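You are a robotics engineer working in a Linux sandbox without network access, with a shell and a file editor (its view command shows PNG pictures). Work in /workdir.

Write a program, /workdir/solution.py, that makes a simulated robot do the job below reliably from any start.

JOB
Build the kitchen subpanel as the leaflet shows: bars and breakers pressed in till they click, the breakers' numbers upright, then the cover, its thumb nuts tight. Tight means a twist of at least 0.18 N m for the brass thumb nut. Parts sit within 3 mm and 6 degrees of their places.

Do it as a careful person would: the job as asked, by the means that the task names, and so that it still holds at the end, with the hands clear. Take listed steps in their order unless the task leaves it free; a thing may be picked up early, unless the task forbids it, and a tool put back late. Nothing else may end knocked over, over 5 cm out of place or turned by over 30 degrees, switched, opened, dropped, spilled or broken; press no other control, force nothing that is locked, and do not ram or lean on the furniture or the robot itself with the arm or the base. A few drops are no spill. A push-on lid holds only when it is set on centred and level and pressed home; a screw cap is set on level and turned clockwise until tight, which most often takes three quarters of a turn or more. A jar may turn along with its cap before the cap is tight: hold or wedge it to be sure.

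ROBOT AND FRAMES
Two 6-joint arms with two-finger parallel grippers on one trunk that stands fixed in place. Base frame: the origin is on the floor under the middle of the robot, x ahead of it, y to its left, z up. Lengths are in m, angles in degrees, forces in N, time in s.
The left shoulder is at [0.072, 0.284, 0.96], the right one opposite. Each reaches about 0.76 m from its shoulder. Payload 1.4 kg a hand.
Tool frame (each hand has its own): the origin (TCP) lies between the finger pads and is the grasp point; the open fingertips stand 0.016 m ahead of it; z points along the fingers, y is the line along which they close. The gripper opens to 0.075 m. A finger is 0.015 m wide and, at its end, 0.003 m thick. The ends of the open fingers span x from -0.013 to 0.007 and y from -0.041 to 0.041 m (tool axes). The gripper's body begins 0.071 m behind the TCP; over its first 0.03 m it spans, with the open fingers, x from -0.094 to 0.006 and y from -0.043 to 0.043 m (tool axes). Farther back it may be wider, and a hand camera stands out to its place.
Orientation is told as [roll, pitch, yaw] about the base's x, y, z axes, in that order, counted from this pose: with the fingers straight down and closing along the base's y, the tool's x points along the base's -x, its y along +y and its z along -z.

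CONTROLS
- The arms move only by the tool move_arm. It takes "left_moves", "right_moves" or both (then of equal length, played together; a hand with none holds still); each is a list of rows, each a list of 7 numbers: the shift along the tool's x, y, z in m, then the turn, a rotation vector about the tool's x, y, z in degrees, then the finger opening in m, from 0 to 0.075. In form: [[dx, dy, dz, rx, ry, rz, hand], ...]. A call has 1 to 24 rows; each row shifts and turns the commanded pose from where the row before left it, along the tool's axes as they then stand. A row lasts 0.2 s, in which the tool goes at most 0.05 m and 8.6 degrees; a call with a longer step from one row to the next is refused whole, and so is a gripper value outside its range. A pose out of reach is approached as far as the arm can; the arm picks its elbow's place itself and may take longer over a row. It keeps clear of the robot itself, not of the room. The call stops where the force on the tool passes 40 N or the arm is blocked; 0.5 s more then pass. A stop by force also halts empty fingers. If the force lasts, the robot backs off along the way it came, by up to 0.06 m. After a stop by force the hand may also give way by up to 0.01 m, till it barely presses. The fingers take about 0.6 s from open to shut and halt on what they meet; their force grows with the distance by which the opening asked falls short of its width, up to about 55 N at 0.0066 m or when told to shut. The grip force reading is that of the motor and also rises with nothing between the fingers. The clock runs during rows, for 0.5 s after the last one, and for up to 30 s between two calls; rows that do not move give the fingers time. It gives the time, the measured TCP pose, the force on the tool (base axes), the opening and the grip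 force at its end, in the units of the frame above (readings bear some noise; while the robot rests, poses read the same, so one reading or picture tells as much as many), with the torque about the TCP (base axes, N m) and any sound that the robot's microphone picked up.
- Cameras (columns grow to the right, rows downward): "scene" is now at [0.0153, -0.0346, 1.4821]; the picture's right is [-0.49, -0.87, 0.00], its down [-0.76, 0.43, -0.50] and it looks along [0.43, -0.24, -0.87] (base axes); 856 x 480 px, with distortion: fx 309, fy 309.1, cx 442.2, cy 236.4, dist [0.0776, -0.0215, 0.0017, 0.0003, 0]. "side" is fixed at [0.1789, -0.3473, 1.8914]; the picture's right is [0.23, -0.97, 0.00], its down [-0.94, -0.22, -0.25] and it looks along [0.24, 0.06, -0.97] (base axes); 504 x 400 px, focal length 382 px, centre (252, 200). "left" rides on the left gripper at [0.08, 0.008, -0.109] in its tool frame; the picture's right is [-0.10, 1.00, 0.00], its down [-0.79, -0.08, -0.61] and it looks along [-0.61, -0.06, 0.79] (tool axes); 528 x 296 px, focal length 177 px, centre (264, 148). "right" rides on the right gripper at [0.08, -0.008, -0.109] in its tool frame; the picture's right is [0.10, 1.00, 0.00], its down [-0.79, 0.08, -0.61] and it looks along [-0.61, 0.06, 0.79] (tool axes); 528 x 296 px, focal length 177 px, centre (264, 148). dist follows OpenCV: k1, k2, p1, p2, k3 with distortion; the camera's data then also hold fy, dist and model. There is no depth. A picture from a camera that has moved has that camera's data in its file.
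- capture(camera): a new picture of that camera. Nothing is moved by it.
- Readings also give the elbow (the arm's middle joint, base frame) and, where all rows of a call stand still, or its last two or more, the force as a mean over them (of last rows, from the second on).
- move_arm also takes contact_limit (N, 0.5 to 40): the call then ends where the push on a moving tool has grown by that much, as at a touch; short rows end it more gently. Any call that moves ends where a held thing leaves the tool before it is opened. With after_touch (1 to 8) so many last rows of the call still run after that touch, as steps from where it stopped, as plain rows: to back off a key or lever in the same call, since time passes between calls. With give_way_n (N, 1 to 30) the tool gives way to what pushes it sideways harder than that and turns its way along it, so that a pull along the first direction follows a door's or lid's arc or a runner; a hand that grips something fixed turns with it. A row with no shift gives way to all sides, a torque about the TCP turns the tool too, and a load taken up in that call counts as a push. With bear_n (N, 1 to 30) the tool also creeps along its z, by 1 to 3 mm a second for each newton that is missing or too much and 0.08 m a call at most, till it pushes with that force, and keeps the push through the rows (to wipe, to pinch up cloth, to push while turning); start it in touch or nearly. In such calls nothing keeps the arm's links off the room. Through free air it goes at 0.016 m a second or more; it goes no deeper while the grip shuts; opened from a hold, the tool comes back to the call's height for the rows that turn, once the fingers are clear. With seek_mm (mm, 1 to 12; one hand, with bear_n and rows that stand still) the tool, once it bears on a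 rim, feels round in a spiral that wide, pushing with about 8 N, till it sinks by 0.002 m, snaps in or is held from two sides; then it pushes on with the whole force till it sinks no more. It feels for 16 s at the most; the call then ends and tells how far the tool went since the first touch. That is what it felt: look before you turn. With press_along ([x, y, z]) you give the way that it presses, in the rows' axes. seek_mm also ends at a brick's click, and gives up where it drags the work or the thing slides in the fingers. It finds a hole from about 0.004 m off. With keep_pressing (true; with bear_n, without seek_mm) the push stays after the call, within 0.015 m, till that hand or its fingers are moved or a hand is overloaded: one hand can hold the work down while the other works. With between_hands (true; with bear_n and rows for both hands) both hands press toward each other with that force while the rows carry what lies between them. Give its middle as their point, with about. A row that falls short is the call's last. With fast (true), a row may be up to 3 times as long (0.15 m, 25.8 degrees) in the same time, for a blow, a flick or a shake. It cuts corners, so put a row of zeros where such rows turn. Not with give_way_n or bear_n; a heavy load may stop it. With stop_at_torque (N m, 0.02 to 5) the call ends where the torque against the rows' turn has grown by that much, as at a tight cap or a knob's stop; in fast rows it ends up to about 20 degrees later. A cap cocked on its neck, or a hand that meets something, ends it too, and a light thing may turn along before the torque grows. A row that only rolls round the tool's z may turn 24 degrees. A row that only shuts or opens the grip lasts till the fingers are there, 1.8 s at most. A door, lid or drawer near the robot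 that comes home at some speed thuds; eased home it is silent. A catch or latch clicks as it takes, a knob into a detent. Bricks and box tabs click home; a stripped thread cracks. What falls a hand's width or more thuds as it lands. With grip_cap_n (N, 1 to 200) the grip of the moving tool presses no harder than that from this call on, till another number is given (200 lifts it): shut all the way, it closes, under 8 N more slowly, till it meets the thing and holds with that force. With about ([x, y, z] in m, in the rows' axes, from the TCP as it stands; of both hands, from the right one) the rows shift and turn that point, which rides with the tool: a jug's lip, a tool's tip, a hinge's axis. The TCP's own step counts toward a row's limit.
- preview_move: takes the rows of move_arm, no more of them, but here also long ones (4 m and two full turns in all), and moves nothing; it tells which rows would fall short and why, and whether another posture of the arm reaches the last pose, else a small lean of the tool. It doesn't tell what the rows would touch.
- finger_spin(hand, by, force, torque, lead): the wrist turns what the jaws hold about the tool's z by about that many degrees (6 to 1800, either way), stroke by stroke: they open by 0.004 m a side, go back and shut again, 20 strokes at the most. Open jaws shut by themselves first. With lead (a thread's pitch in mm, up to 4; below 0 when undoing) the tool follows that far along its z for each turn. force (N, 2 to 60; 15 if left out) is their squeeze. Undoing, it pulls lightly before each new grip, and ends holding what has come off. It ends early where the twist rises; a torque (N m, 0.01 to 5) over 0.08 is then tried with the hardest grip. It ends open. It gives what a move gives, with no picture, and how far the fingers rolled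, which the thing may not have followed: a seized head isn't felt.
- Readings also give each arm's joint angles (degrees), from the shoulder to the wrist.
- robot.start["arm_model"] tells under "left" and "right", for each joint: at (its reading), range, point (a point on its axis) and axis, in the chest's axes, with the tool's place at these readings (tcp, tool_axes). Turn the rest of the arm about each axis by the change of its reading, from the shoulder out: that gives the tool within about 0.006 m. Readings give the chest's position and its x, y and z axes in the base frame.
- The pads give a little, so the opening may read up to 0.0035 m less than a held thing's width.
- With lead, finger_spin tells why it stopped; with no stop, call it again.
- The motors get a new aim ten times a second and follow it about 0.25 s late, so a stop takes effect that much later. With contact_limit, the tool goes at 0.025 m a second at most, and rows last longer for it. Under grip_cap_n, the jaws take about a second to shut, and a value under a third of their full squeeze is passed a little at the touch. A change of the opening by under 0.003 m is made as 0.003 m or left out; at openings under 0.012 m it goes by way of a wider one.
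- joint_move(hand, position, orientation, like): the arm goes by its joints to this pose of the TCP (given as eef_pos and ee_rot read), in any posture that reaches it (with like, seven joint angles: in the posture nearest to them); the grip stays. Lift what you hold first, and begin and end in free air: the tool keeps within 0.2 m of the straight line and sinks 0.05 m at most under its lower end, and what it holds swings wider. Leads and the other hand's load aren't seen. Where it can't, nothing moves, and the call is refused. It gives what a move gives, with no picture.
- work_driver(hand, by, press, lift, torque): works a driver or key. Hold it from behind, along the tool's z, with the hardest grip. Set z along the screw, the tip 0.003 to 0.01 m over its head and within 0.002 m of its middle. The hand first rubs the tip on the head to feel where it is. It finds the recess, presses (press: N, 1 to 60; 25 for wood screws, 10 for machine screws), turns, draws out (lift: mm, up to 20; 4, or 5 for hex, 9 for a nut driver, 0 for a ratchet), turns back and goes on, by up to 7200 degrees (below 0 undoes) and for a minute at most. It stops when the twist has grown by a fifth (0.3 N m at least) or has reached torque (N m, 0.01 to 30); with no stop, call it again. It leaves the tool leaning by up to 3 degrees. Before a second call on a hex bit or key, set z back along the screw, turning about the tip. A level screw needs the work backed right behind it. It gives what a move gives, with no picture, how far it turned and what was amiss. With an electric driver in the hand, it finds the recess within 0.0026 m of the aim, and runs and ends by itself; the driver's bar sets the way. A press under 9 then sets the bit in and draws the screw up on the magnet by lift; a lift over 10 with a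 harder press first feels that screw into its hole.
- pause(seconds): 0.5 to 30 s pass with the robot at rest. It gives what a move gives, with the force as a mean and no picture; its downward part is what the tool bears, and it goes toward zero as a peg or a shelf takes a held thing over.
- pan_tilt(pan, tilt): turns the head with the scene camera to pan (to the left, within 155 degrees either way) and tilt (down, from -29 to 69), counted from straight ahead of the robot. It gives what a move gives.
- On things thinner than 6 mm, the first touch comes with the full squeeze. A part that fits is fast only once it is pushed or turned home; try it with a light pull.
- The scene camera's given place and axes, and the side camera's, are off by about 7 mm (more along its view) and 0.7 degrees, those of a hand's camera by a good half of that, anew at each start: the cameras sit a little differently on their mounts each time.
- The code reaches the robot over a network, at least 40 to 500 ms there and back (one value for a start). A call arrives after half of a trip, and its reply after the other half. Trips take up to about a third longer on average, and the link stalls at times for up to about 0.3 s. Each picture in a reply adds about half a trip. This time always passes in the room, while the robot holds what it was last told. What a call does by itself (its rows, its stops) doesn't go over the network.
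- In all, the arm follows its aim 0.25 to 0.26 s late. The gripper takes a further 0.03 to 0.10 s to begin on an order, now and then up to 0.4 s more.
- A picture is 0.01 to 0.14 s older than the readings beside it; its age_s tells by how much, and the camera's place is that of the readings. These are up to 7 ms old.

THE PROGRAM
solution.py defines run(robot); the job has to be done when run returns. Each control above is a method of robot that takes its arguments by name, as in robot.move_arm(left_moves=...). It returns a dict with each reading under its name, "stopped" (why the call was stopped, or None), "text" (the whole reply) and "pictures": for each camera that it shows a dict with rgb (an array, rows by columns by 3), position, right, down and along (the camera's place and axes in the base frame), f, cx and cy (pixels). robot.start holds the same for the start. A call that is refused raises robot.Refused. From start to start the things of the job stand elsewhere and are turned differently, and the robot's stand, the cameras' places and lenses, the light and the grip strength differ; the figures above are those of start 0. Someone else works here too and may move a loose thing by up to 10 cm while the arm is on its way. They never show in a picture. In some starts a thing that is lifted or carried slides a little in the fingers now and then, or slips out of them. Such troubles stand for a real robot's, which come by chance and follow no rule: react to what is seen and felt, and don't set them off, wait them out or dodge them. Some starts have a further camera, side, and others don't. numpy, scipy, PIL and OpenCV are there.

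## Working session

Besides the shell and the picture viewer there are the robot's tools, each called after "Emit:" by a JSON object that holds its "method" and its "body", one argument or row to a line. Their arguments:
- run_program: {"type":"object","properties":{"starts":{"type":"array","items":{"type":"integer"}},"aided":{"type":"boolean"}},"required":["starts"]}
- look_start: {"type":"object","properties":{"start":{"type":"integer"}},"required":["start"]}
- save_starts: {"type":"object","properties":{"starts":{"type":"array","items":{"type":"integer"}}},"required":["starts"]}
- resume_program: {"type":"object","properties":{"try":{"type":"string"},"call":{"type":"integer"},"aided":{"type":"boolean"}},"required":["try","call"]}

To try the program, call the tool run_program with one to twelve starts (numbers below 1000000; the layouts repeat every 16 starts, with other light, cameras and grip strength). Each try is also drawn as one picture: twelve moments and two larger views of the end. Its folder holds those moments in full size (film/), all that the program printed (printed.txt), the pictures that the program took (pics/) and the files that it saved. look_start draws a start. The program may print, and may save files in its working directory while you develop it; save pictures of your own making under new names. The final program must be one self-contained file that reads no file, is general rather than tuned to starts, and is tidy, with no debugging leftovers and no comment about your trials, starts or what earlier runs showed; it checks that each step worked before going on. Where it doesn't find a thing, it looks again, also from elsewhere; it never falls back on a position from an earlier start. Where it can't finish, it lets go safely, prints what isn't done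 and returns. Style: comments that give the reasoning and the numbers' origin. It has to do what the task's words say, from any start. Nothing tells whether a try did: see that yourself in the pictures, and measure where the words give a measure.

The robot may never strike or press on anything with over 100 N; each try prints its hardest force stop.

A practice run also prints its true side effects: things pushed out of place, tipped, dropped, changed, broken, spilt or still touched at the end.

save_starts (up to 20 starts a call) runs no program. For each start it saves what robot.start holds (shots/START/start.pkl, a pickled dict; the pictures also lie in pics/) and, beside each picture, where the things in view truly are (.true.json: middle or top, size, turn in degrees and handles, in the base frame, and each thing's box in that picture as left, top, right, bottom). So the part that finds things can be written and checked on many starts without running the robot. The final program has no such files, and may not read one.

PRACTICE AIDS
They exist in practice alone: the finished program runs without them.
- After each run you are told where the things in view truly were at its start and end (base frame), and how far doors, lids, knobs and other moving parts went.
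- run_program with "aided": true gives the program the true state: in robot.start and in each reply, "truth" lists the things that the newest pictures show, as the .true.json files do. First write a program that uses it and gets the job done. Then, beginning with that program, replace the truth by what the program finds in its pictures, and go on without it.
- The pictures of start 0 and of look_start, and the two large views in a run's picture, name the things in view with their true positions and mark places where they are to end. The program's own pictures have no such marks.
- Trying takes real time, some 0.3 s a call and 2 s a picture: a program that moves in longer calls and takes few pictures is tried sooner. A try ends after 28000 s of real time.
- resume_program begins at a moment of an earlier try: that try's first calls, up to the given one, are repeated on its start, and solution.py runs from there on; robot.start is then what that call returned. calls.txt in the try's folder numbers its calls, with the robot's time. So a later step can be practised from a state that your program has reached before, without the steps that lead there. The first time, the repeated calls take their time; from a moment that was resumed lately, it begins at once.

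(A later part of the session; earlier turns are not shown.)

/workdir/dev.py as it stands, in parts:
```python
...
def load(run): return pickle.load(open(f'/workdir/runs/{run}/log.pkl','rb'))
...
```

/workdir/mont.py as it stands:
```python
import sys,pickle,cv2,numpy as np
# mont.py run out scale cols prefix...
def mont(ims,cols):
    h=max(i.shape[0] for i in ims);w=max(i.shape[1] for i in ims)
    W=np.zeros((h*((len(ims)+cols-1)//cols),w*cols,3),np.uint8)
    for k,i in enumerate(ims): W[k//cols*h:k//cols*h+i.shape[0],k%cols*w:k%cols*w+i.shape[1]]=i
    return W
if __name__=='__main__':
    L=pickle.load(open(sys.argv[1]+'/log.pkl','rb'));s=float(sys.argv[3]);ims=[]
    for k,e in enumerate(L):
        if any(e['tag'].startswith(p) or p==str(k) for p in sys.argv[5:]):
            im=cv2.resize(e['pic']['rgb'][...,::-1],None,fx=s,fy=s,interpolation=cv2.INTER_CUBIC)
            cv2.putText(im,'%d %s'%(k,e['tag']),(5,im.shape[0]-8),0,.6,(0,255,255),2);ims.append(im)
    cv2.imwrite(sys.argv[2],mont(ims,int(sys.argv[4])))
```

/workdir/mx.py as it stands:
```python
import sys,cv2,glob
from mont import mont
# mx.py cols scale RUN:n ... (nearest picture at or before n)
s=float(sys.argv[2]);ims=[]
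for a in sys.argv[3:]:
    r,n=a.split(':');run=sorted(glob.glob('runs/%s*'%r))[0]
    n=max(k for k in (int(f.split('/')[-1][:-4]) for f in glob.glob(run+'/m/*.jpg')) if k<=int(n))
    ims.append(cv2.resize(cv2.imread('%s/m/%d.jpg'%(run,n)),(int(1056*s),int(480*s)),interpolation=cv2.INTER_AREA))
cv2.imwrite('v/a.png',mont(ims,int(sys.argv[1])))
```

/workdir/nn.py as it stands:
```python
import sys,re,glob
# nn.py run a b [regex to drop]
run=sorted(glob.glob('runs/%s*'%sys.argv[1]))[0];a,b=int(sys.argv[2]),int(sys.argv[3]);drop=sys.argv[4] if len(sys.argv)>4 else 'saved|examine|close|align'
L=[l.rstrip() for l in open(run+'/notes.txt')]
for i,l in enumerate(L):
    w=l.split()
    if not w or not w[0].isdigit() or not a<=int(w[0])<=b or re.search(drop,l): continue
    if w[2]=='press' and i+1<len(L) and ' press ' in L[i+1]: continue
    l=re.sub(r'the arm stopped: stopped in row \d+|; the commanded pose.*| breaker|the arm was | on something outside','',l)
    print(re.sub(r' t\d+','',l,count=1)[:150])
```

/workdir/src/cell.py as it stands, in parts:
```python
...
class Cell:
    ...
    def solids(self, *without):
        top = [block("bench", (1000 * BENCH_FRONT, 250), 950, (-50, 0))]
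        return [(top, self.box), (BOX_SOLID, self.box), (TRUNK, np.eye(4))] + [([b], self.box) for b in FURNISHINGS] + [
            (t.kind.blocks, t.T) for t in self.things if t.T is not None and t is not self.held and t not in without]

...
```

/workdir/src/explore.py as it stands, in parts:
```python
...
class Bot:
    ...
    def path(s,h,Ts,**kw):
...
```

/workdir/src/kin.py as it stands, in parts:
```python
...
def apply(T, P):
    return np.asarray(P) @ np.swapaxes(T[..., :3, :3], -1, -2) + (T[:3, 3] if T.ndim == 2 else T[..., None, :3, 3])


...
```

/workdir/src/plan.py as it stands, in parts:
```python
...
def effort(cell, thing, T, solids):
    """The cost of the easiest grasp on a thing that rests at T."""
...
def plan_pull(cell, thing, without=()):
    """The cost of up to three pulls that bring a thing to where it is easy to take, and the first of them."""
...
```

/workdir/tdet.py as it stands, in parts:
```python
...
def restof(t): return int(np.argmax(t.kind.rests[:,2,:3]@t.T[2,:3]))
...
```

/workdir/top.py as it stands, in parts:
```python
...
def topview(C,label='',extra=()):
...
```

View /workdir/v/a.png

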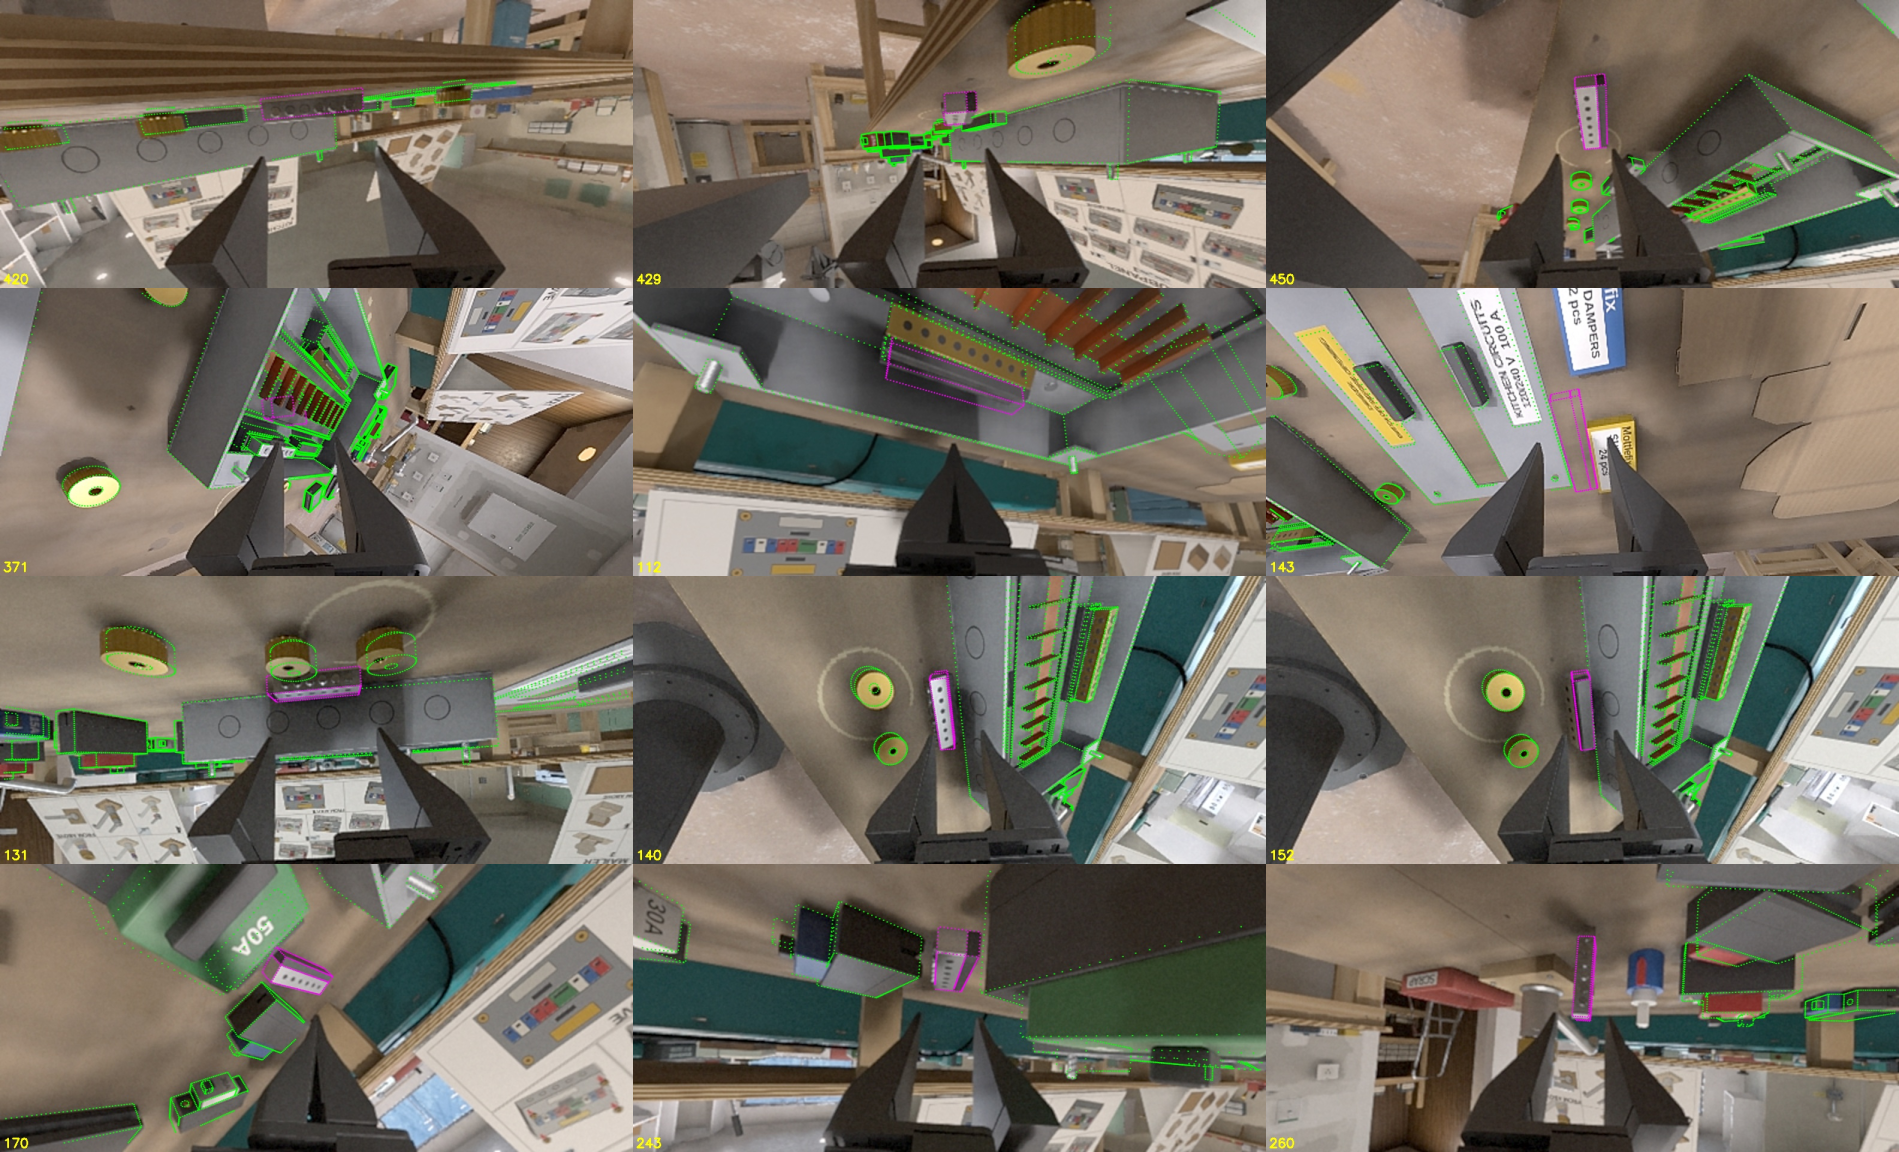

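```bash
cd /workdir && cat > t3.py <<'E'
import sys,pickle,glob;sys.path[:0]=['/workdir/src','/workdir']
from top import *
from mont import mont
ims=[]
for a in sys.argv[1:]:
    r,n=a.split(':');run=sorted(glob.glob('runs/%s*'%r))[0]
    n=min(k for k in (int(f.split('/')[-1][:-5]) for f in glob.glob(run+'/c/*.cell')) if k>=int(n))
    ims.append(topview(pickle.load(open(f'{run}/c/{n}.cell','rb')),r[-2:]+':%d'%n))
cv2.imwrite('v/a.png',mont(ims,3))
E
python t3.py 038_start19:0 038_start19:366 038_start19:418 038_start21:490 038_start21:676 038_start22:162 038_start23:128 038_start17:645 038_start16:0; python nn.py 038_start22 148 350 'saved|close|next|carry' | cut -c1-120 | head -40
```

```text
148 SETBACK ground bar stopped in row 5 (left hand): blocked (hand)
152 watch [26.4 -7.7 52.2 -2.6 -9.1 0.1] held 0.00 [0.0 -0.0 -0.0 -0.0 0.0 0.0]  868 0.71 T[-83.0 -50.7 -52.5]
160 down [-0.6 2.8 10.1 1.3 0.9 0.6] [-0.2 2.3 7.3 1.3 1.2 0.8] [-0.3 2.3 8.2 1.3 1.3 0.7]
162 plan ground bar E[350 174]-lx0/0-E-lx30/60-U
165 examine ground bar [-1.38] [1253] [0.05] 0 [2 0 -0 -0 0 0]
165 examine ground bar [-1.38] [1253] [0.05] 0 [2 0 -0 -0 0 0]
171 strayed ground bar [-1710] [2972] ['[24 467 50 -70 -68 68]']
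186 strayed ground bar [-2055 347 -872] [3671 4982 6084] ['[2 483 50 90 -2 -2]', '[-16 465 32 88 57 -64]', '[-42 460 49 
203 strayed ground bar [35 1850] [4754 3095] ['[-9 478 15 78 36 -75]', '[15 468 31 93 126 -51]']
203 plan ground bar S[553 462]-lz61/20-E-lx30/60-U
207 examine ground bar [-0.89 0.16] [1194] [0.10 0.30] 1 [-23 1 25 -156 -26 -52]
207 examine ground bar [-0.89 -0.67] [718] [0.10 0.15] 1 [61 -27 63 -135 -10 75]
213 strayed ground bar [741] [4076] ['[9 501 8 41 -74 59]']
228 strayed ground bar [356 -212] [3127 2335] ['[33 493 22 -26 18 -67]', '[45 478 27 67 -78 -49]']
245 strayed ground bar [-1595] [6006] ['[-13 504 21 84 43 -92]']
262 strayed ground bar [-311 536 897] [809 1668 1548] ['[27 472 50 85 -36 -36]', '[-8 470 25 87 28 -72]', '[-14 466 45 8
262 plan ground bar S[524 456]-lz49/30-E-lx30/60-U
266 examine ground bar [-1.38 -0.47] [2658] [0.33 0.10] 1 [6 -21 -14 -54 -39 -56]
266 examine ground bar [-1.39 -0.78 -0.47] [1136] [0.33 0.10 0.12] 2 [-30 -72 2 6 111 23]
272 strayed ground bar [745 1250] [3888 4024] ['[1 487 20 88 80 -52]', '[11 490 36 82 -81 44]']
272 plan ground bar S[548 481]-lz21/10-S-lz30/60-E-lx30/60-U
275 examine ground bar [0.52] [1546] [0.27] 0 [3 -2 2 5 -5 -3]
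275 examine ground bar [0.52 0.11] [1546] [0.27 0.09] 0 [3 -2 2 5 -5 -3]
296 strayed ground bar [-115 -55] [2603 1861] ['[69 487 8 -103 -58 107]', '[29 490 13 64 1 34]']
313 strayed ground bar [1100] [3032] ['[2 505 -6 75 9 -97]']
313 NO MOVE ground bar 1
328 strayed ground bar [-216 61] [525 848] ['[25 476 50 -26 -113 113]', '[-46 444 68 76 72 -71]']
345 strayed ground bar [-412 89 471] [1011 698 1451] ['[20 479 50 -8 -123 123]', '[8 426 64 -48 -69 42]', '[-41 444 69 7
345 plan ground bar S[497 434]-lx86/20-U-lx50/51-U
349 examine ground bar [-1.16] [1677] [0.17] 0 [5 1 3 0 -0 -0]
349 examine ground bar [-1.16] [1677] [0.17] 0 [5 1 3 0 -0 -0]
```

View /workdir/v/a.png

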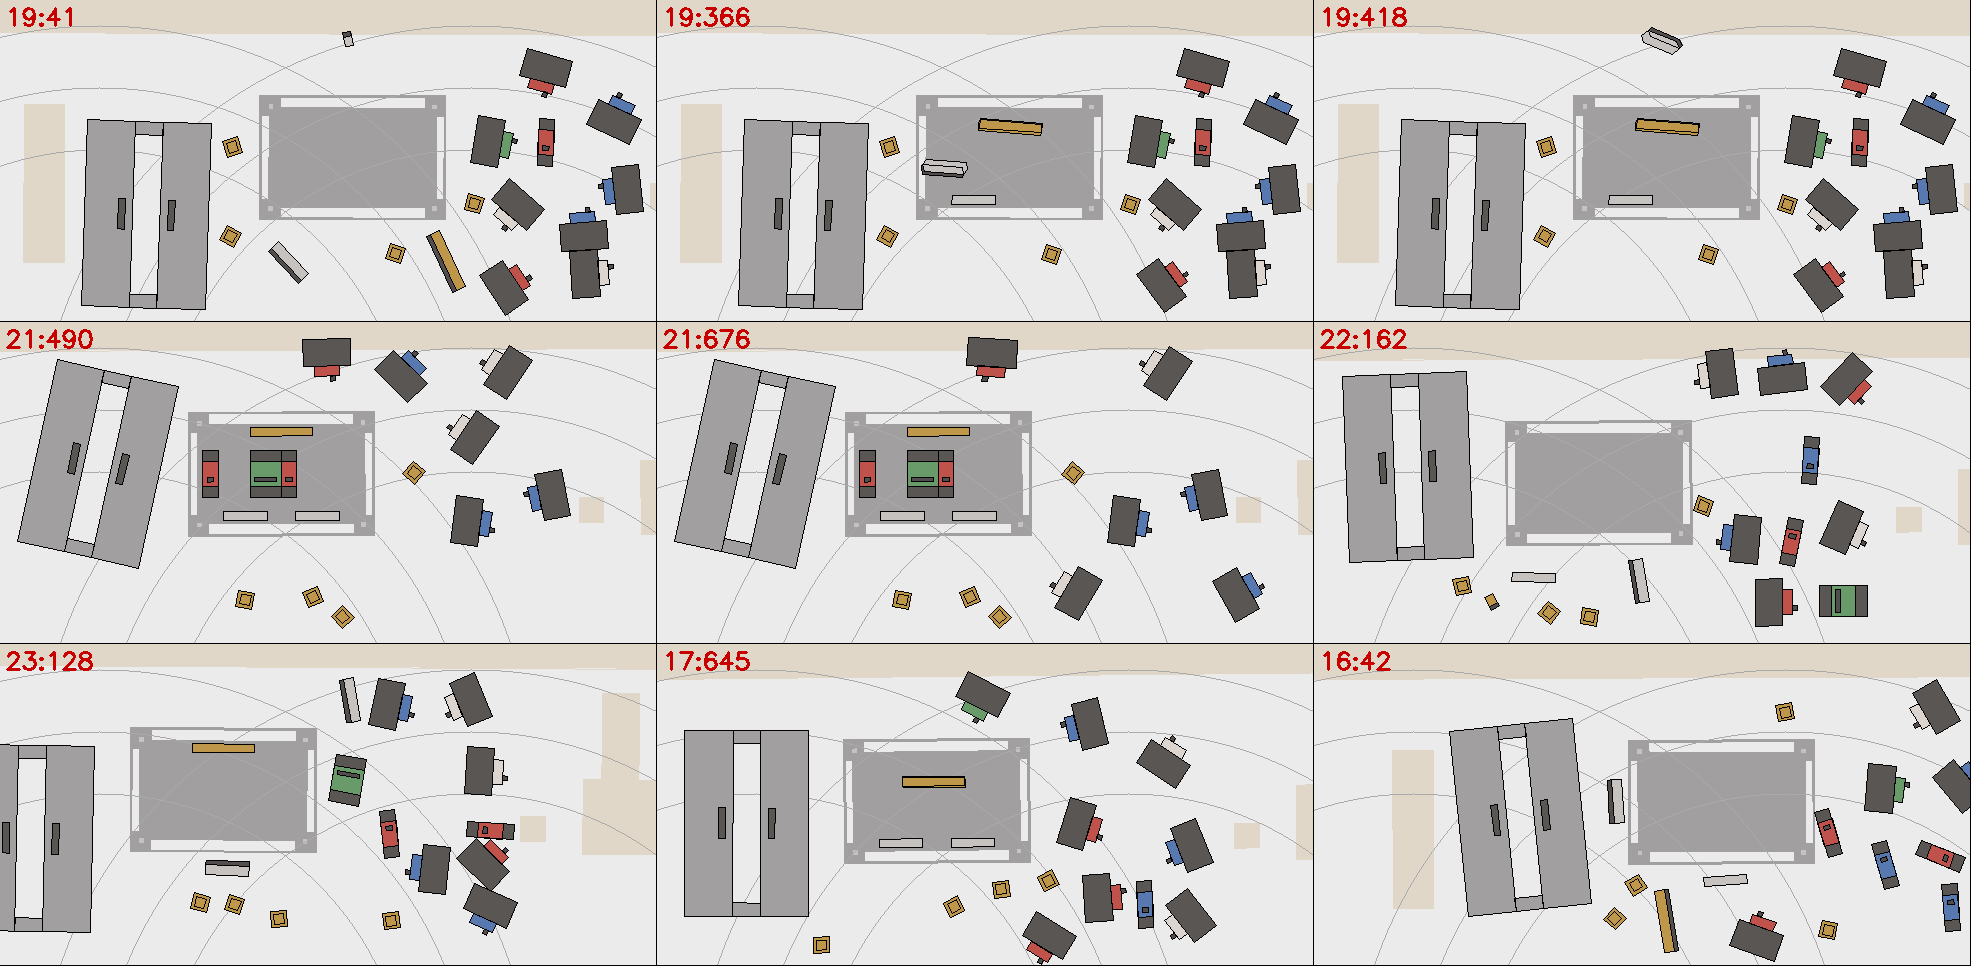

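```bash
cd /workdir && cat > t1.py <<'E'
import sys,os,pickle,time;os.environ['OPENBLAS_NUM_THREADS']='1'
sys.path[:0]=['/workdir/src','/workdir']
from work import *
from tplan import load
np.set_printoptions(precision=1,suppress=True,linewidth=200)
for C,lab in [(pickle.load(open(f'runs/038_start21/c/36.cell','rb')),'21'),(load(5),'5'),(pickle.load(open(f'runs/038_start19/c/41.cell','rb')),'19'),(load(3),'3'),(load(8),'8')]:
    for t in C.things:
        p=apply(inv(C.box),t.middle)
        if p[0]>.1 and abs(p[1])<.16:
            print(lab,fmt(six(C.box)),t.name,restof(t.kind,t.T),fmt(p*1e3,0),fmt(six(inv(C.box)@t.T)[3:],0),[fmt(np.r_[np.degrees(a.bias[:6]),a.bias[6:]*1e3]) for a in C.arms])
            t0=time.time();c,p=plan_pull(C,t);print('  effort %.1f'%effort(C,t,t.T,C.solids(t)),'pull %.1f'%c,p and fmt((p[2]-p[1])*1e3,0),'%.0fs'%(time.time()-t0))
E
python t1.py; python top.py 3 5 8
```

```text
21 [555.8 7.0 730.0 0.0 0.0 0.1] red breaker S [184 -74 12] [-69 -70 70] ['[0.2 -0.4 1.3 3.6 2.0 -0.3 20.0 -1.7 -1.2]', '[0.3 0.5 -0.5 0.6 -0.3 -1.1 7.0 4.6 1.8]']
  effort inf pull inf None 1s
5 [537.0 -3.3 730.0 0.0 0.0 0.0] red breaker S [185 -75 12] [-70 -68 68] ['[0.0 0.0 0.0 0.0 0.0 0.0 0.0 0.0 0.0]', '[0.0 0.0 0.0 0.0 0.0 0.0 0.0 0.0 0.0]']
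  effort inf pull inf None 1s
19 [546.4 -108.2 730.0 0.0 0.0 -0.1] neutral bar E [191 8 35] [75 -60 -60] ['[-0.1 -0.1 -1.4 -1.3 -0.9 -0.5 -15.1 -5.7 -6.5]', '[-0.2 0.1 -0.6 -1.2 -0.1 -3.7 -13.4 -8.7 -0.5]']
  effort inf pull 1.8 [-52 -30 0] 0s
3 [547.0 -110.5 730.0 0.0 0.0 -0.1] neutral bar E [197 -4 35] [-84 -38 38] ['[0.0 0.0 0.0 0.0 0.0 0.0 0.0 0.0 0.0]', '[0.0 0.0 0.0 0.0 0.0 0.0 0.0 0.0 0.0]']
  effort inf pull 2.5 [-53 -91 0] 0s
8 [605.3 -50.3 730.0 0.0 0.0 0.1] neutral bar S [157 -62 7] [116 21 -116] ['[0.0 0.0 0.0 0.0 0.0 0.0 0.0 0.0 0.0]', '[0.0 0.0 0.0 0.0 0.0 0.0 0.0 0.0 0.0]']
  effort inf pull inf None 0s
```

View /workdir/v/a.png

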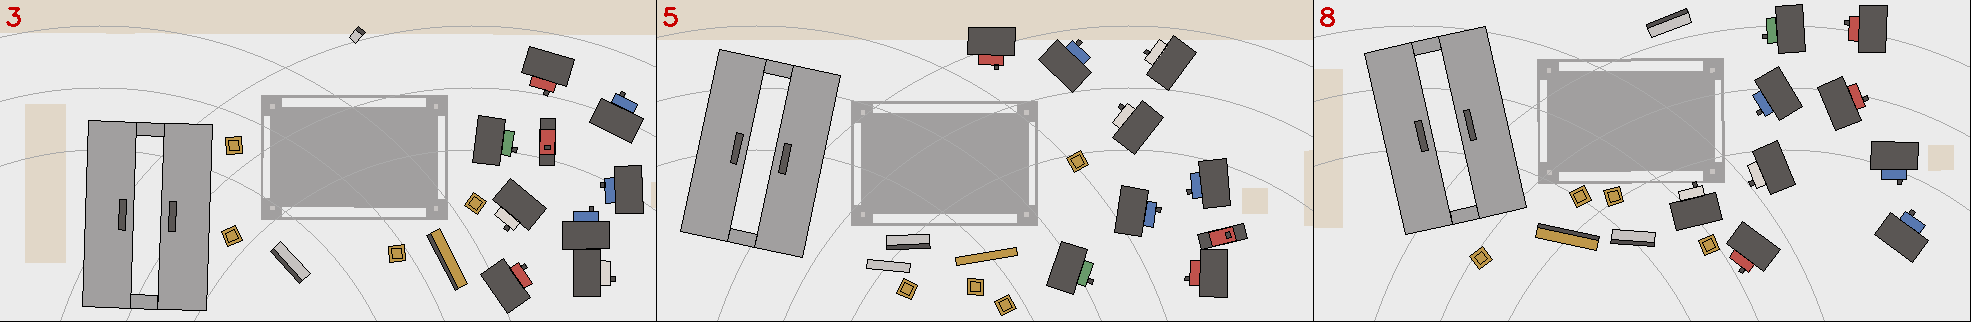

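```bash
cd /workdir && python - <<'E'
import json,glob
for s in range(16):
    seen={}
    for f in glob.glob(f'/workdir/shots/{s}/**/*.true.json',recursive=True):
        d=json.load(open(f))
        for t in (d if isinstance(d,list) else d.get('things',d)):
            if 'bar' in t['name']: seen[tuple(t['centre'])]=(t['name'].split()[-2][:2],t['centre'],t['yaw'],t['tilt'])
    print(s,*seen.values())
E
python nn.py 038_start19 38 60 'saved'; python mx.py 2 0.8 038_start19:45 038_start19:52
```

```text
0 ('ne', [0.549, -0.029, 0.737], 3.0, 90) ('ne', [0.423, -0.206, 0.742], -86.0, 0) ('gr', [0.358, -0.111, 0.737], -171.0, 90)
1 ('ne', [0.351, 0.073, 0.737], -62.0, 90) ('ne', [0.425, -0.002, 0.737], 92.0, 90) ('gr', [0.416, 0.106, 0.737], 82.0, 90)
2 ('ne', [0.423, 0.13, 0.742], -95.0, 0) ('ne', [0.4, 0.034, 0.742], -55.0, 0) ('gr', [0.403, -0.091, 0.742], -93.0, 0)
3 ('ne', [0.735, -0.095, 0.737], 103.0, 90) ('ne', [0.381, 0.004, 0.737], 43.0, 90) ('gr', [0.383, -0.25, 0.737], 26.0, 90)
4 ('ne', [0.422, 0.063, 0.742], -98.0, 0) ('ne', [0.414, -0.047, 0.737], 44.0, 90) ('gr', [0.411, -0.177, 0.737], 127.0, 90)
5 ('ne', [0.385, 0.091, 0.742], -94.0, 0) ('ne', [0.423, 0.058, 0.737], 91.0, 90) ('gr', [0.4, -0.068, 0.742], -81.0, 0)
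6 ('ne', [0.398, 0.106, 0.742], -92.0, 0) ('ne', [0.393, -0.064, 0.737], 11.0, 90) ('gr', [0.383, -0.16, 0.737], -160.0, 90)
7 ('ne', [0.425, 0.093, 0.737], -92.0, 90) ('ne', [0.697, -0.081, 0.737], 8.0, 90) ('gr', [0.446, -0.092, 0.737], 167.0, 90)
8 ('ne', [0.411, -0.053, 0.737], 85.0, 90) ('ne', [0.757, -0.113, 0.737], -71.0, 90) ('gr', [0.413, 0.053, 0.737], -102.0, 90)
9 ('ne', [0.341, 0.391, 0.737], -58.0, 90) ('ne', [0.632, 0.201, 0.737], 105.0, 90) ('gr', [0.365, 0.276, 0.737], 66.0, 90)
10 ('ne', [0.414, 0.046, 0.742], -81.0, 0) ('ne', [0.403, -0.072, 0.737], -132.0, 90) ('gr', [0.414, -0.174, 0.742], -91.0, 0)
11 ('ne', [0.326, 0.037, 0.737], 116.0, 90) ('ne', [0.378, 0.106, 0.737], 169.0, 90) ('gr', [0.72, -0.131, 0.737], 119.0, 90)
12 ('ne', [0.391, 0.161, 0.737], 167.0, 90) ('ne', [0.412, -0.004, 0.742], -108.0, 0) ('gr', [0.345, -0.021, 0.737], 64.0, 90)
13 ('ne', [0.396, 0.014, 0.737], 53.0, 90) ('ne', [0.424, 0.104, 0.742], -91.0, 0) ('gr', [0.331, 0.079, 0.742], -92.0, 0)
14 ('ne', [0.426, 0.206, 0.737], 171.0, 90) ('ne', [0.47, 0.072, 0.742], -89.0, 0) ('gr', [0.469, -0.047, 0.737], -72.0, 90)
15 ('ne', [0.413, 0.103, 0.742], -87.0, 0) ('ne', [0.426, 0.017, 0.742], -91.0, 0) ('gr', [0.332, -0.037, 0.737], 85.0, 90)
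41 missing []
41 next neutral bar inf inf
41 drag neutral bar 0.5 right [738 -101] [-52 -30]
45 examine neutral bar [-0.64 -0.57 -0.57 -0.53] [1216] [0.07 0.11 0.05 0.05] 1 [14 0 -8 -22 0 179]
45 examine neutral bar [-0.64 -0.96 -0.16 -0.60] [1472] [0.07 0.06 0.28 0.05] 2 [6 -35 6 -69 -70 -70]
52 strayed neutral bar [-1579 1673 1806] [1714 2782 2888] ['[211 -15 35 62 -79 -79]', '[-0 113 69 -5 -22 159]', '[-23 110 57 -50 36 -166]']
52 next ground bar 6.8 0.1
52 plan ground bar S[379 -259]-rz20/70-E-rx60/36-U
55 examine ground bar [0.83 1.04 0.84 0.83] [1369] [0.77 0.58 0.76 0.76] 0 [0 -1 -0 1 0 0]
55 close located 520 0.47 [-1.3 2.4 0.1] [-0.3 0.5 0.4]
60 gripped [1.2 1.4 0.8 -0.1 0.2 -0.2] w 23.3 of 23.0, open 43 [0 0 20]
```

View /workdir/v/a.png

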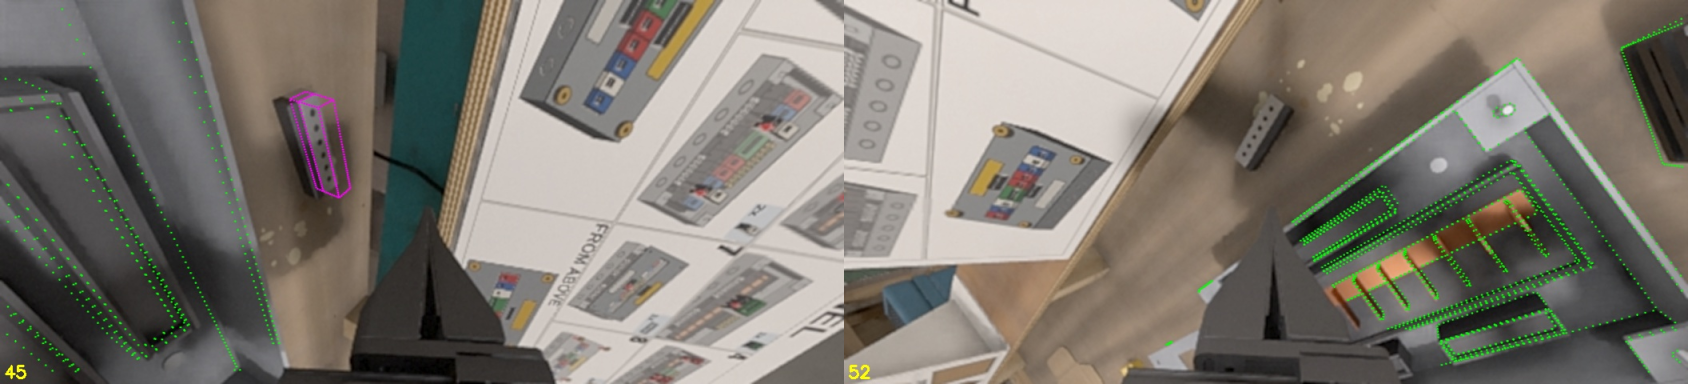

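```bash
cd /workdir && python - <<'E'
import glob,re
for run in sorted(glob.glob('runs/038*')):
    L=[l.rstrip() for l in open(run+'/notes.txt')];name=''
    for i,l in enumerate(L):
        if ' saved ' in l: name=l.split()[3]
        if ' seated ' in l:
            j=i+1
            while j<len(L) and (' press ' in L[j] or 'blocked' in L[j]): j+=1
            P=[x for x in L[i+1:j] if ' press ' in x]
            if not P: continue
            ok='snap' in P[-1] or not any('NOT FAST' in x for x in L[j:j+2])
            if not ok or name=='white': print(run[-2:],l.split()[0],name,'OK' if ok else 'FAIL',' '.join(l.split()[3:]),'|',P[-1].split()[3],*re.findall(r'\[.*?\]',P[0])[1:2],*re.findall(r'\[.*?\]',P[-1])[1:3])
E
python nn.py 038_start21 640 680 'saved|close|carry' | cut -c1-140
```

```text
16 1042 white OK [1.0 -0.0 0.5 -0.1 -0.4 -0.4] 0.78 right lean 20 T[3.4 -3.7 1.3] | 18.5 [2.5 1.7 0.8] [-1.3 0.4 -2.4] [-1.0 -0.3 21.1]
16 1158 white OK [1.7 -1.6 -0.1 -1.1 -0.6 -0.9] 0.66 right lean 14 T[2.3 -2.4 2.0] | 19.5 [-0.2 -0.3 1.8] [-2.6 -0.3 -1.3] [1.0 -0.1 21.2]
17 347 ground FAIL [1.2 3.1 3.9 4.0 -3.2 1.3] 0.68 right lean 40 T[-0.6 0.7 -0.3] | 11.3 [2.4 1.4 -0.1] [0.4 2.3 -2.6] [0.1 -0.2 14.6]
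18 81 ground FAIL [2.8 0.2 1.5 0.9 -4.8 1.0] 0.78 right lean 38 T[-1.9 0.0 0.0] | 15.3 [0.7 -0.8 1.0] [-0.9 -1.7 -3.9] [-0.9 -0.3 16.0]
18 101 ground FAIL [2.5 -0.2 1.7 0.8 -4.5 1.0] 0.75 right lean 38 T[-1.6 0.4 -0.2] | 15.9 [-1.2 -1.3 0.6] [-3.2 -0.9 -4.3] [-0.1 -0.1 16.7]
18 1258 white FAIL [1.1 0.0 0.5 0.1 -0.7 0.4] 0.81 left lean 24 T[-0.7 -0.5 1.3] | 27.4 [3.4 -1.8 0.4] [-3.7 0.7 -11.6] [-2.6 1.0 26.0]
18 1541 white FAIL [0.7 0.4 -0.7 0.5 -0.6 1.0] 0.78 left lean 24 T[-161.3 -77.6 -13.5] | 27.5 [1.2 -0.7 0.4] [-5.9 2.1 -11.5] [-1.1 0.6 26.7]
19 1363 white FAIL [-1.6 -0.2 1.0 -0.3 3.8 1.0] 0.37 right lean 28 T[8.7 7.7 3.9] | 22.3 [3.7 1.8 4.3] [-2.2 -0.4 -1.9] [-3.9 -1.5 24.0]
19 1681 white OK [1.2 0.0 1.4 -0.1 -0.9 0.2] 0.69 right lean 28 T[2.8 7.6 0.4] | 20.8 [2.7 1.6 0.6] [-3.7 -0.4 -5.7] [-2.0 -0.8 22.1]
19 1727 white OK [0.4 -0.2 0.9 -0.5 -0.1 1.1] 0.75 right lean 16 T[3.5 8.0 1.0] | 10.3 [0.8 0.2 1.3] [-1.7 -0.3 -0.2] [-5.0 -0.8 11.3]
20 124 ground FAIL [3.0 -5.4 2.8 -2.3 -2.8 2.2] 0.75 right lean 32 T[1.3 5.5 0.8] | 12.1 [0.6 0.3 -0.2] [-1.3 0.4 -4.3] [-1.6 -0.7 13.7]
21 1151 white FAIL [0.6 0.0 1.3 0.1 -0.8 0.5] 0.70 left lean 20 T[-0.1 -0.4 0.6] | 25.5 [2.7 -1.5 -0.8] [-0.9 -0.5 -10.6] [-3.6 1.5 24.4]
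21 2483 white OK [1.3 -0.2 1.4 -0.0 -1.1 0.0] 0.67 right lean 20 T[-0.6 0.1 0.5] | 28.4 [-0.7 -1.0 0.1] [-7.3 -2.4 -10.9] [1.1 0.8 27.4]
22 955 blue FAIL [1.5 1.1 0.7 0.7 -0.9 0.1] 0.69 right lean 26 T[-1.0 -0.2 1.1] | 24.2 [1.8 -0.2 0.8] [-5.3 -3.2 -7.4] [-1.2 -0.2 26.4]
22 1458 white FAIL [0.5 -1.5 0.7 -0.1 0.2 -2.0] 0.55 left lean 22 T[2.4 0.9 3.1] | 25.2 [4.1 -1.0 4.1] [-0.7 0.9 -4.3] [-3.5 1.4 24.9]
22 1568 white FAIL [0.1 -1.7 0.8 -0.5 -0.2 -1.1] 0.58 left lean 22 T[2.0 0.9 3.1] | 25.2 [2.5 -0.7 3.7] [-2.1 0.4 -5.0] [-3.4 1.2 25.7]
22 1676 white OK [0.6 0.5 1.1 0.6 -0.7 -0.0] 0.66 left lean 20 T[-0.2 -0.6 0.7] | 25.3 [4.3 -2.1 0.5] [-1.4 -0.4 -8.3] [-2.0 0.8 25.3]
22 1740 white OK [0.9 0.4 1.1 0.3 -0.9 -0.7] 0.76 right lean 24 T[-0.4 -0.3 0.8] | 13.7 [1.7 0.4 0.4] [-1.9 -0.9 -2.2] [1.3 1.3 16.5]
23 1124 blue FAIL [1.1 -0.1 0.9 0.1 -0.5 0.4] 0.74 left lean 28 | 20.2 [3.5 -1.5 1.1] [-1.2 1.8 -3.6] [-2.4 1.4 21.6]
641 gripped [-0.6 -2.4 1.2 0.1 -0.2 -0.2] w 44.6 of 44.3, open 64 [-13 -17 18]
644 watch [17.3 -21.1 31.6 -4.5 -5.3 -0.3] held 0.52 [0.3 0.0 0.3 -0.1 1.1 0.1]  365 0.49 T[-0.9 1.7 -3.8]
651 down [3.6 -1.4 4.0 -0.5 -0.4 -0.4] [4.0 -1.0 3.8 -0.1 -0.4 -0.6] [4.6 -1.3 4.4 -0.2 -0.6 -0.6]
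653 next red inf inf
653 drag red 4.8 right [764 -94] [-83 -143]
656 examine red [1.01 0.94 1.01 0.95 1.01 0.95 1.01 0.94] [5388] [0.55 0.49 0.55 0.48 0.55 0.48 0.55 0.49] 6 [0 0 1 0 1 -0]
661 SETBACK red stopped in row 8 (right hand): the force on the tool passed its limit at 46 N (the readings are from after the stop)
663 next red inf inf
663 drag red 5.7 right [764 -92] [-83 -143]
666 examine red [0.04 0.87 0.87 0.94 0.94 0.87 0.93 0.87] [5346] [0.16 0.49 0.47 0.53 0.53 0.47 0.54 0.47] 6 [-18 0 5 0 5 -0]
666 next red inf inf
666 drag red 0.6 right [734 -106] [-90 -156]
669 examine red [0.00] [0] [0.00] 0 [0 0 0 0 0 0]
669 examine red [0.00 0.00] [0] [0.00 0.00] 0 [0 0 0 0 0 0]
676 strayed red [3598 2894] [5501 5291] ['[217 -89 8 56 -78 -61]', '[212 -95 34 -35 -103 17]']
676 next red inf inf
676 NO MOVE red 1
```

```bash
cd /workdir && cat sol_t.py; cat runs/039_start18/printed.txt | cut -c1-200 | head -40; cat sol_press.py | head -60
```

```text
import sys,os
sys.path[:0]=['/workdir/src','/workdir']
from work import *
def run(robot):
    r=robot.start
    for k in range(5):
        T=tool_pose(r,'right');d=(T[:3,:3].T@[0.1,0.05,-1]).tolist()
        try: r=robot.move_arm(right_moves=[[0]*7]*12,bear_n=(15,22,30,30,30)[k],press_along=d,keep_pressing=True)
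        except robot.Refused as e: print(e);break
        print(r['t'],r['right_eef_pos'],r['right_ft_force'],r['right_joint angles'],r['stopped'],r.get('heard'),r['text'].split('\n')[0][:160])
        if r['stopped'] or r.get('heard'): break
177.1 [0.6125, 0.0027, 0.7987] [-5.1, -1.5, 15.1] [29.2, 65.6, 0.0, 51.9, 21.5, 91.5, -1.7] None None t: 177.1
180.2 [0.617, 0.0041, 0.7974] [-6.1, -3.8, 21.1] [29.1, 66.2, 0.0, 51.5, 20.2, 91.5, -1.7] None None t: 180.2
183.4 [0.6311, 0.0096, 0.7902] [-2.8, -1.2, 1.5] [29.0, 68.7, 0.0, 50.2, 15.7, 91.9, -1.8] stopped in row 12 (right hand): the arm was blocked (hand on something outside); the commanded pose is now th
import sys,os,pickle,traceback
os.environ['OPENBLAS_NUM_THREADS']='1'
sys.path[:0]=['/workdir/src','/workdir']
from work import *
from tap import Tap
MODE='quick'
def postures(arm,point):
    rng=np.random.default_rng(0);n=6000;away=np.arctan2(*(point-BASE[arm.hand])[1::-1])
    R=rot(2,away+rng.uniform(-.5,.5,n)+np.pi*rng.integers(2,size=n))@rot(1,rng.uniform(-1,1,n))@DOWN
    low=((R@FINGERS[:,:3].T)[:,2]-FINGERS[:,3]).argmin(1)
    tip=FINGERS[low,:3]*(1,0,1)
    tools=pose(point-(R@tip[...,None])[...,0]+FINGERS[low,3:4]*(0,0,1),R)
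    q,spare=arm.solve(tools)
    F=chain(arm.hand,q);lev=np.stack([np.cross(F[k][:,:3,a],point-arm.bias[6:]-F[k][:,:3,3])[:,2] for k,a in enumerate((2,1,1,1,0,2))],1)
    ok=np.isfinite(strain(q,spare))&(spare>.014)
    bend=np.degrees(np.abs(lev)/STIFFNESS)*30
    return tools[np.where(ok,(bend[:,3:]**2).sum(1),np.inf).argmin()]
def run(robot):
    cv2.setNumThreads(1)
    D.robot=robot=Tap(robot);C=restore(robot,'023_start12',401)
    arm=C.arms[0];thing=[t for t in C.things if t.name=='green breaker'][0];S=C.box@blade(3.5)
    spot=(0.003,0,.0603)
    T=postures(arm,apply(S,spot));arm.grip(0)
    C.travel(arm,arm.solve(up(T,.03))[0]);cam=arm.picture();C.locate(arm,cam);thing.T=S
    fit=C.refit(arm,cam,thing,.002,2,3);note('seated',fmt(six(inv(S)@thing.T)),'%.2f'%fit.share.max(),'lean %.0f'%np.degrees(np.arccos(-T[2,2])),loud=True)
    tip=apply(inv(T),apply(S,spot));T=pose(apply(thing.T,spot)-apply(S,spot))@T
    arm.line(up(T,.008),speed=.05);arm.settle(up(T,.008),.0012,tip,.25,.01);arm.line(T,speed=.02,touch=True)
    joints=arm.solve(T)[0]-arm.bias[:6]
    def say(tag): note(tag,fmt((apply(arm.tool(),tip)-apply(T,tip))*1e3),fmt(arm.force),arm.reply.get('heard'),fmt(np.degrees(arm.aim-arm.read)),arm.reply['stopped'],loud=True)
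    def aim(force):
        near=arm.place(arm.joints()+1e-5*np.eye(6))
        bend=(apply(near,[tip])[:,0]-apply(arm.tool(),tip))/1e-5@np.array([0,0,-force])/STIFFNESS
        return joints+bend+np.clip(bend,-friction(joints),friction(joints))
    try:
        for f in (4,10,16,20):
            arm.push(np.array([0,0,-f]),tip,joints);say(f)
        if MODE=='quick':
          for f,hold in ((26,1),(30,0),(30,1),(34,0),(34,1),(38,0),(38,1),(42,0),(42,1)):
            a=arm.aim;t0=robot.last['t']
            try: arm.command([a]+[aim(f)]*(1+hold)+[a])
            except Setback as s:
                say('stop');arm.push(np.array([0,0,-20]),tip,joints)
            say('q%d/%d %.1fs'%(f,hold,robot.last['t']-t0))
            if arm.clicks>C.__dict__.setdefault('c0',arm.clicks-('snap' in str(arm.reply.get('heard')))): break
        if MODE=='bear':
          for k in range(4):
            d=(arm.tool()[:3,:3].T@[0,0,-1]).tolist()
            r=robot.move_arm(left_moves=[[0]*7]*12,bear_n=30,press_along=d,keep_pressing=True);arm.take(r);print(r['text'][:300]);say('bear')
    except Setback as s: say('SET')
    arm.relax();arm.line(up(arm.tool(),.03));cam=arm.picture();C.locate(arm,cam);C.refit(arm,cam,thing,.002,2,3);show(C,cam,[thing.T],thing)
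```

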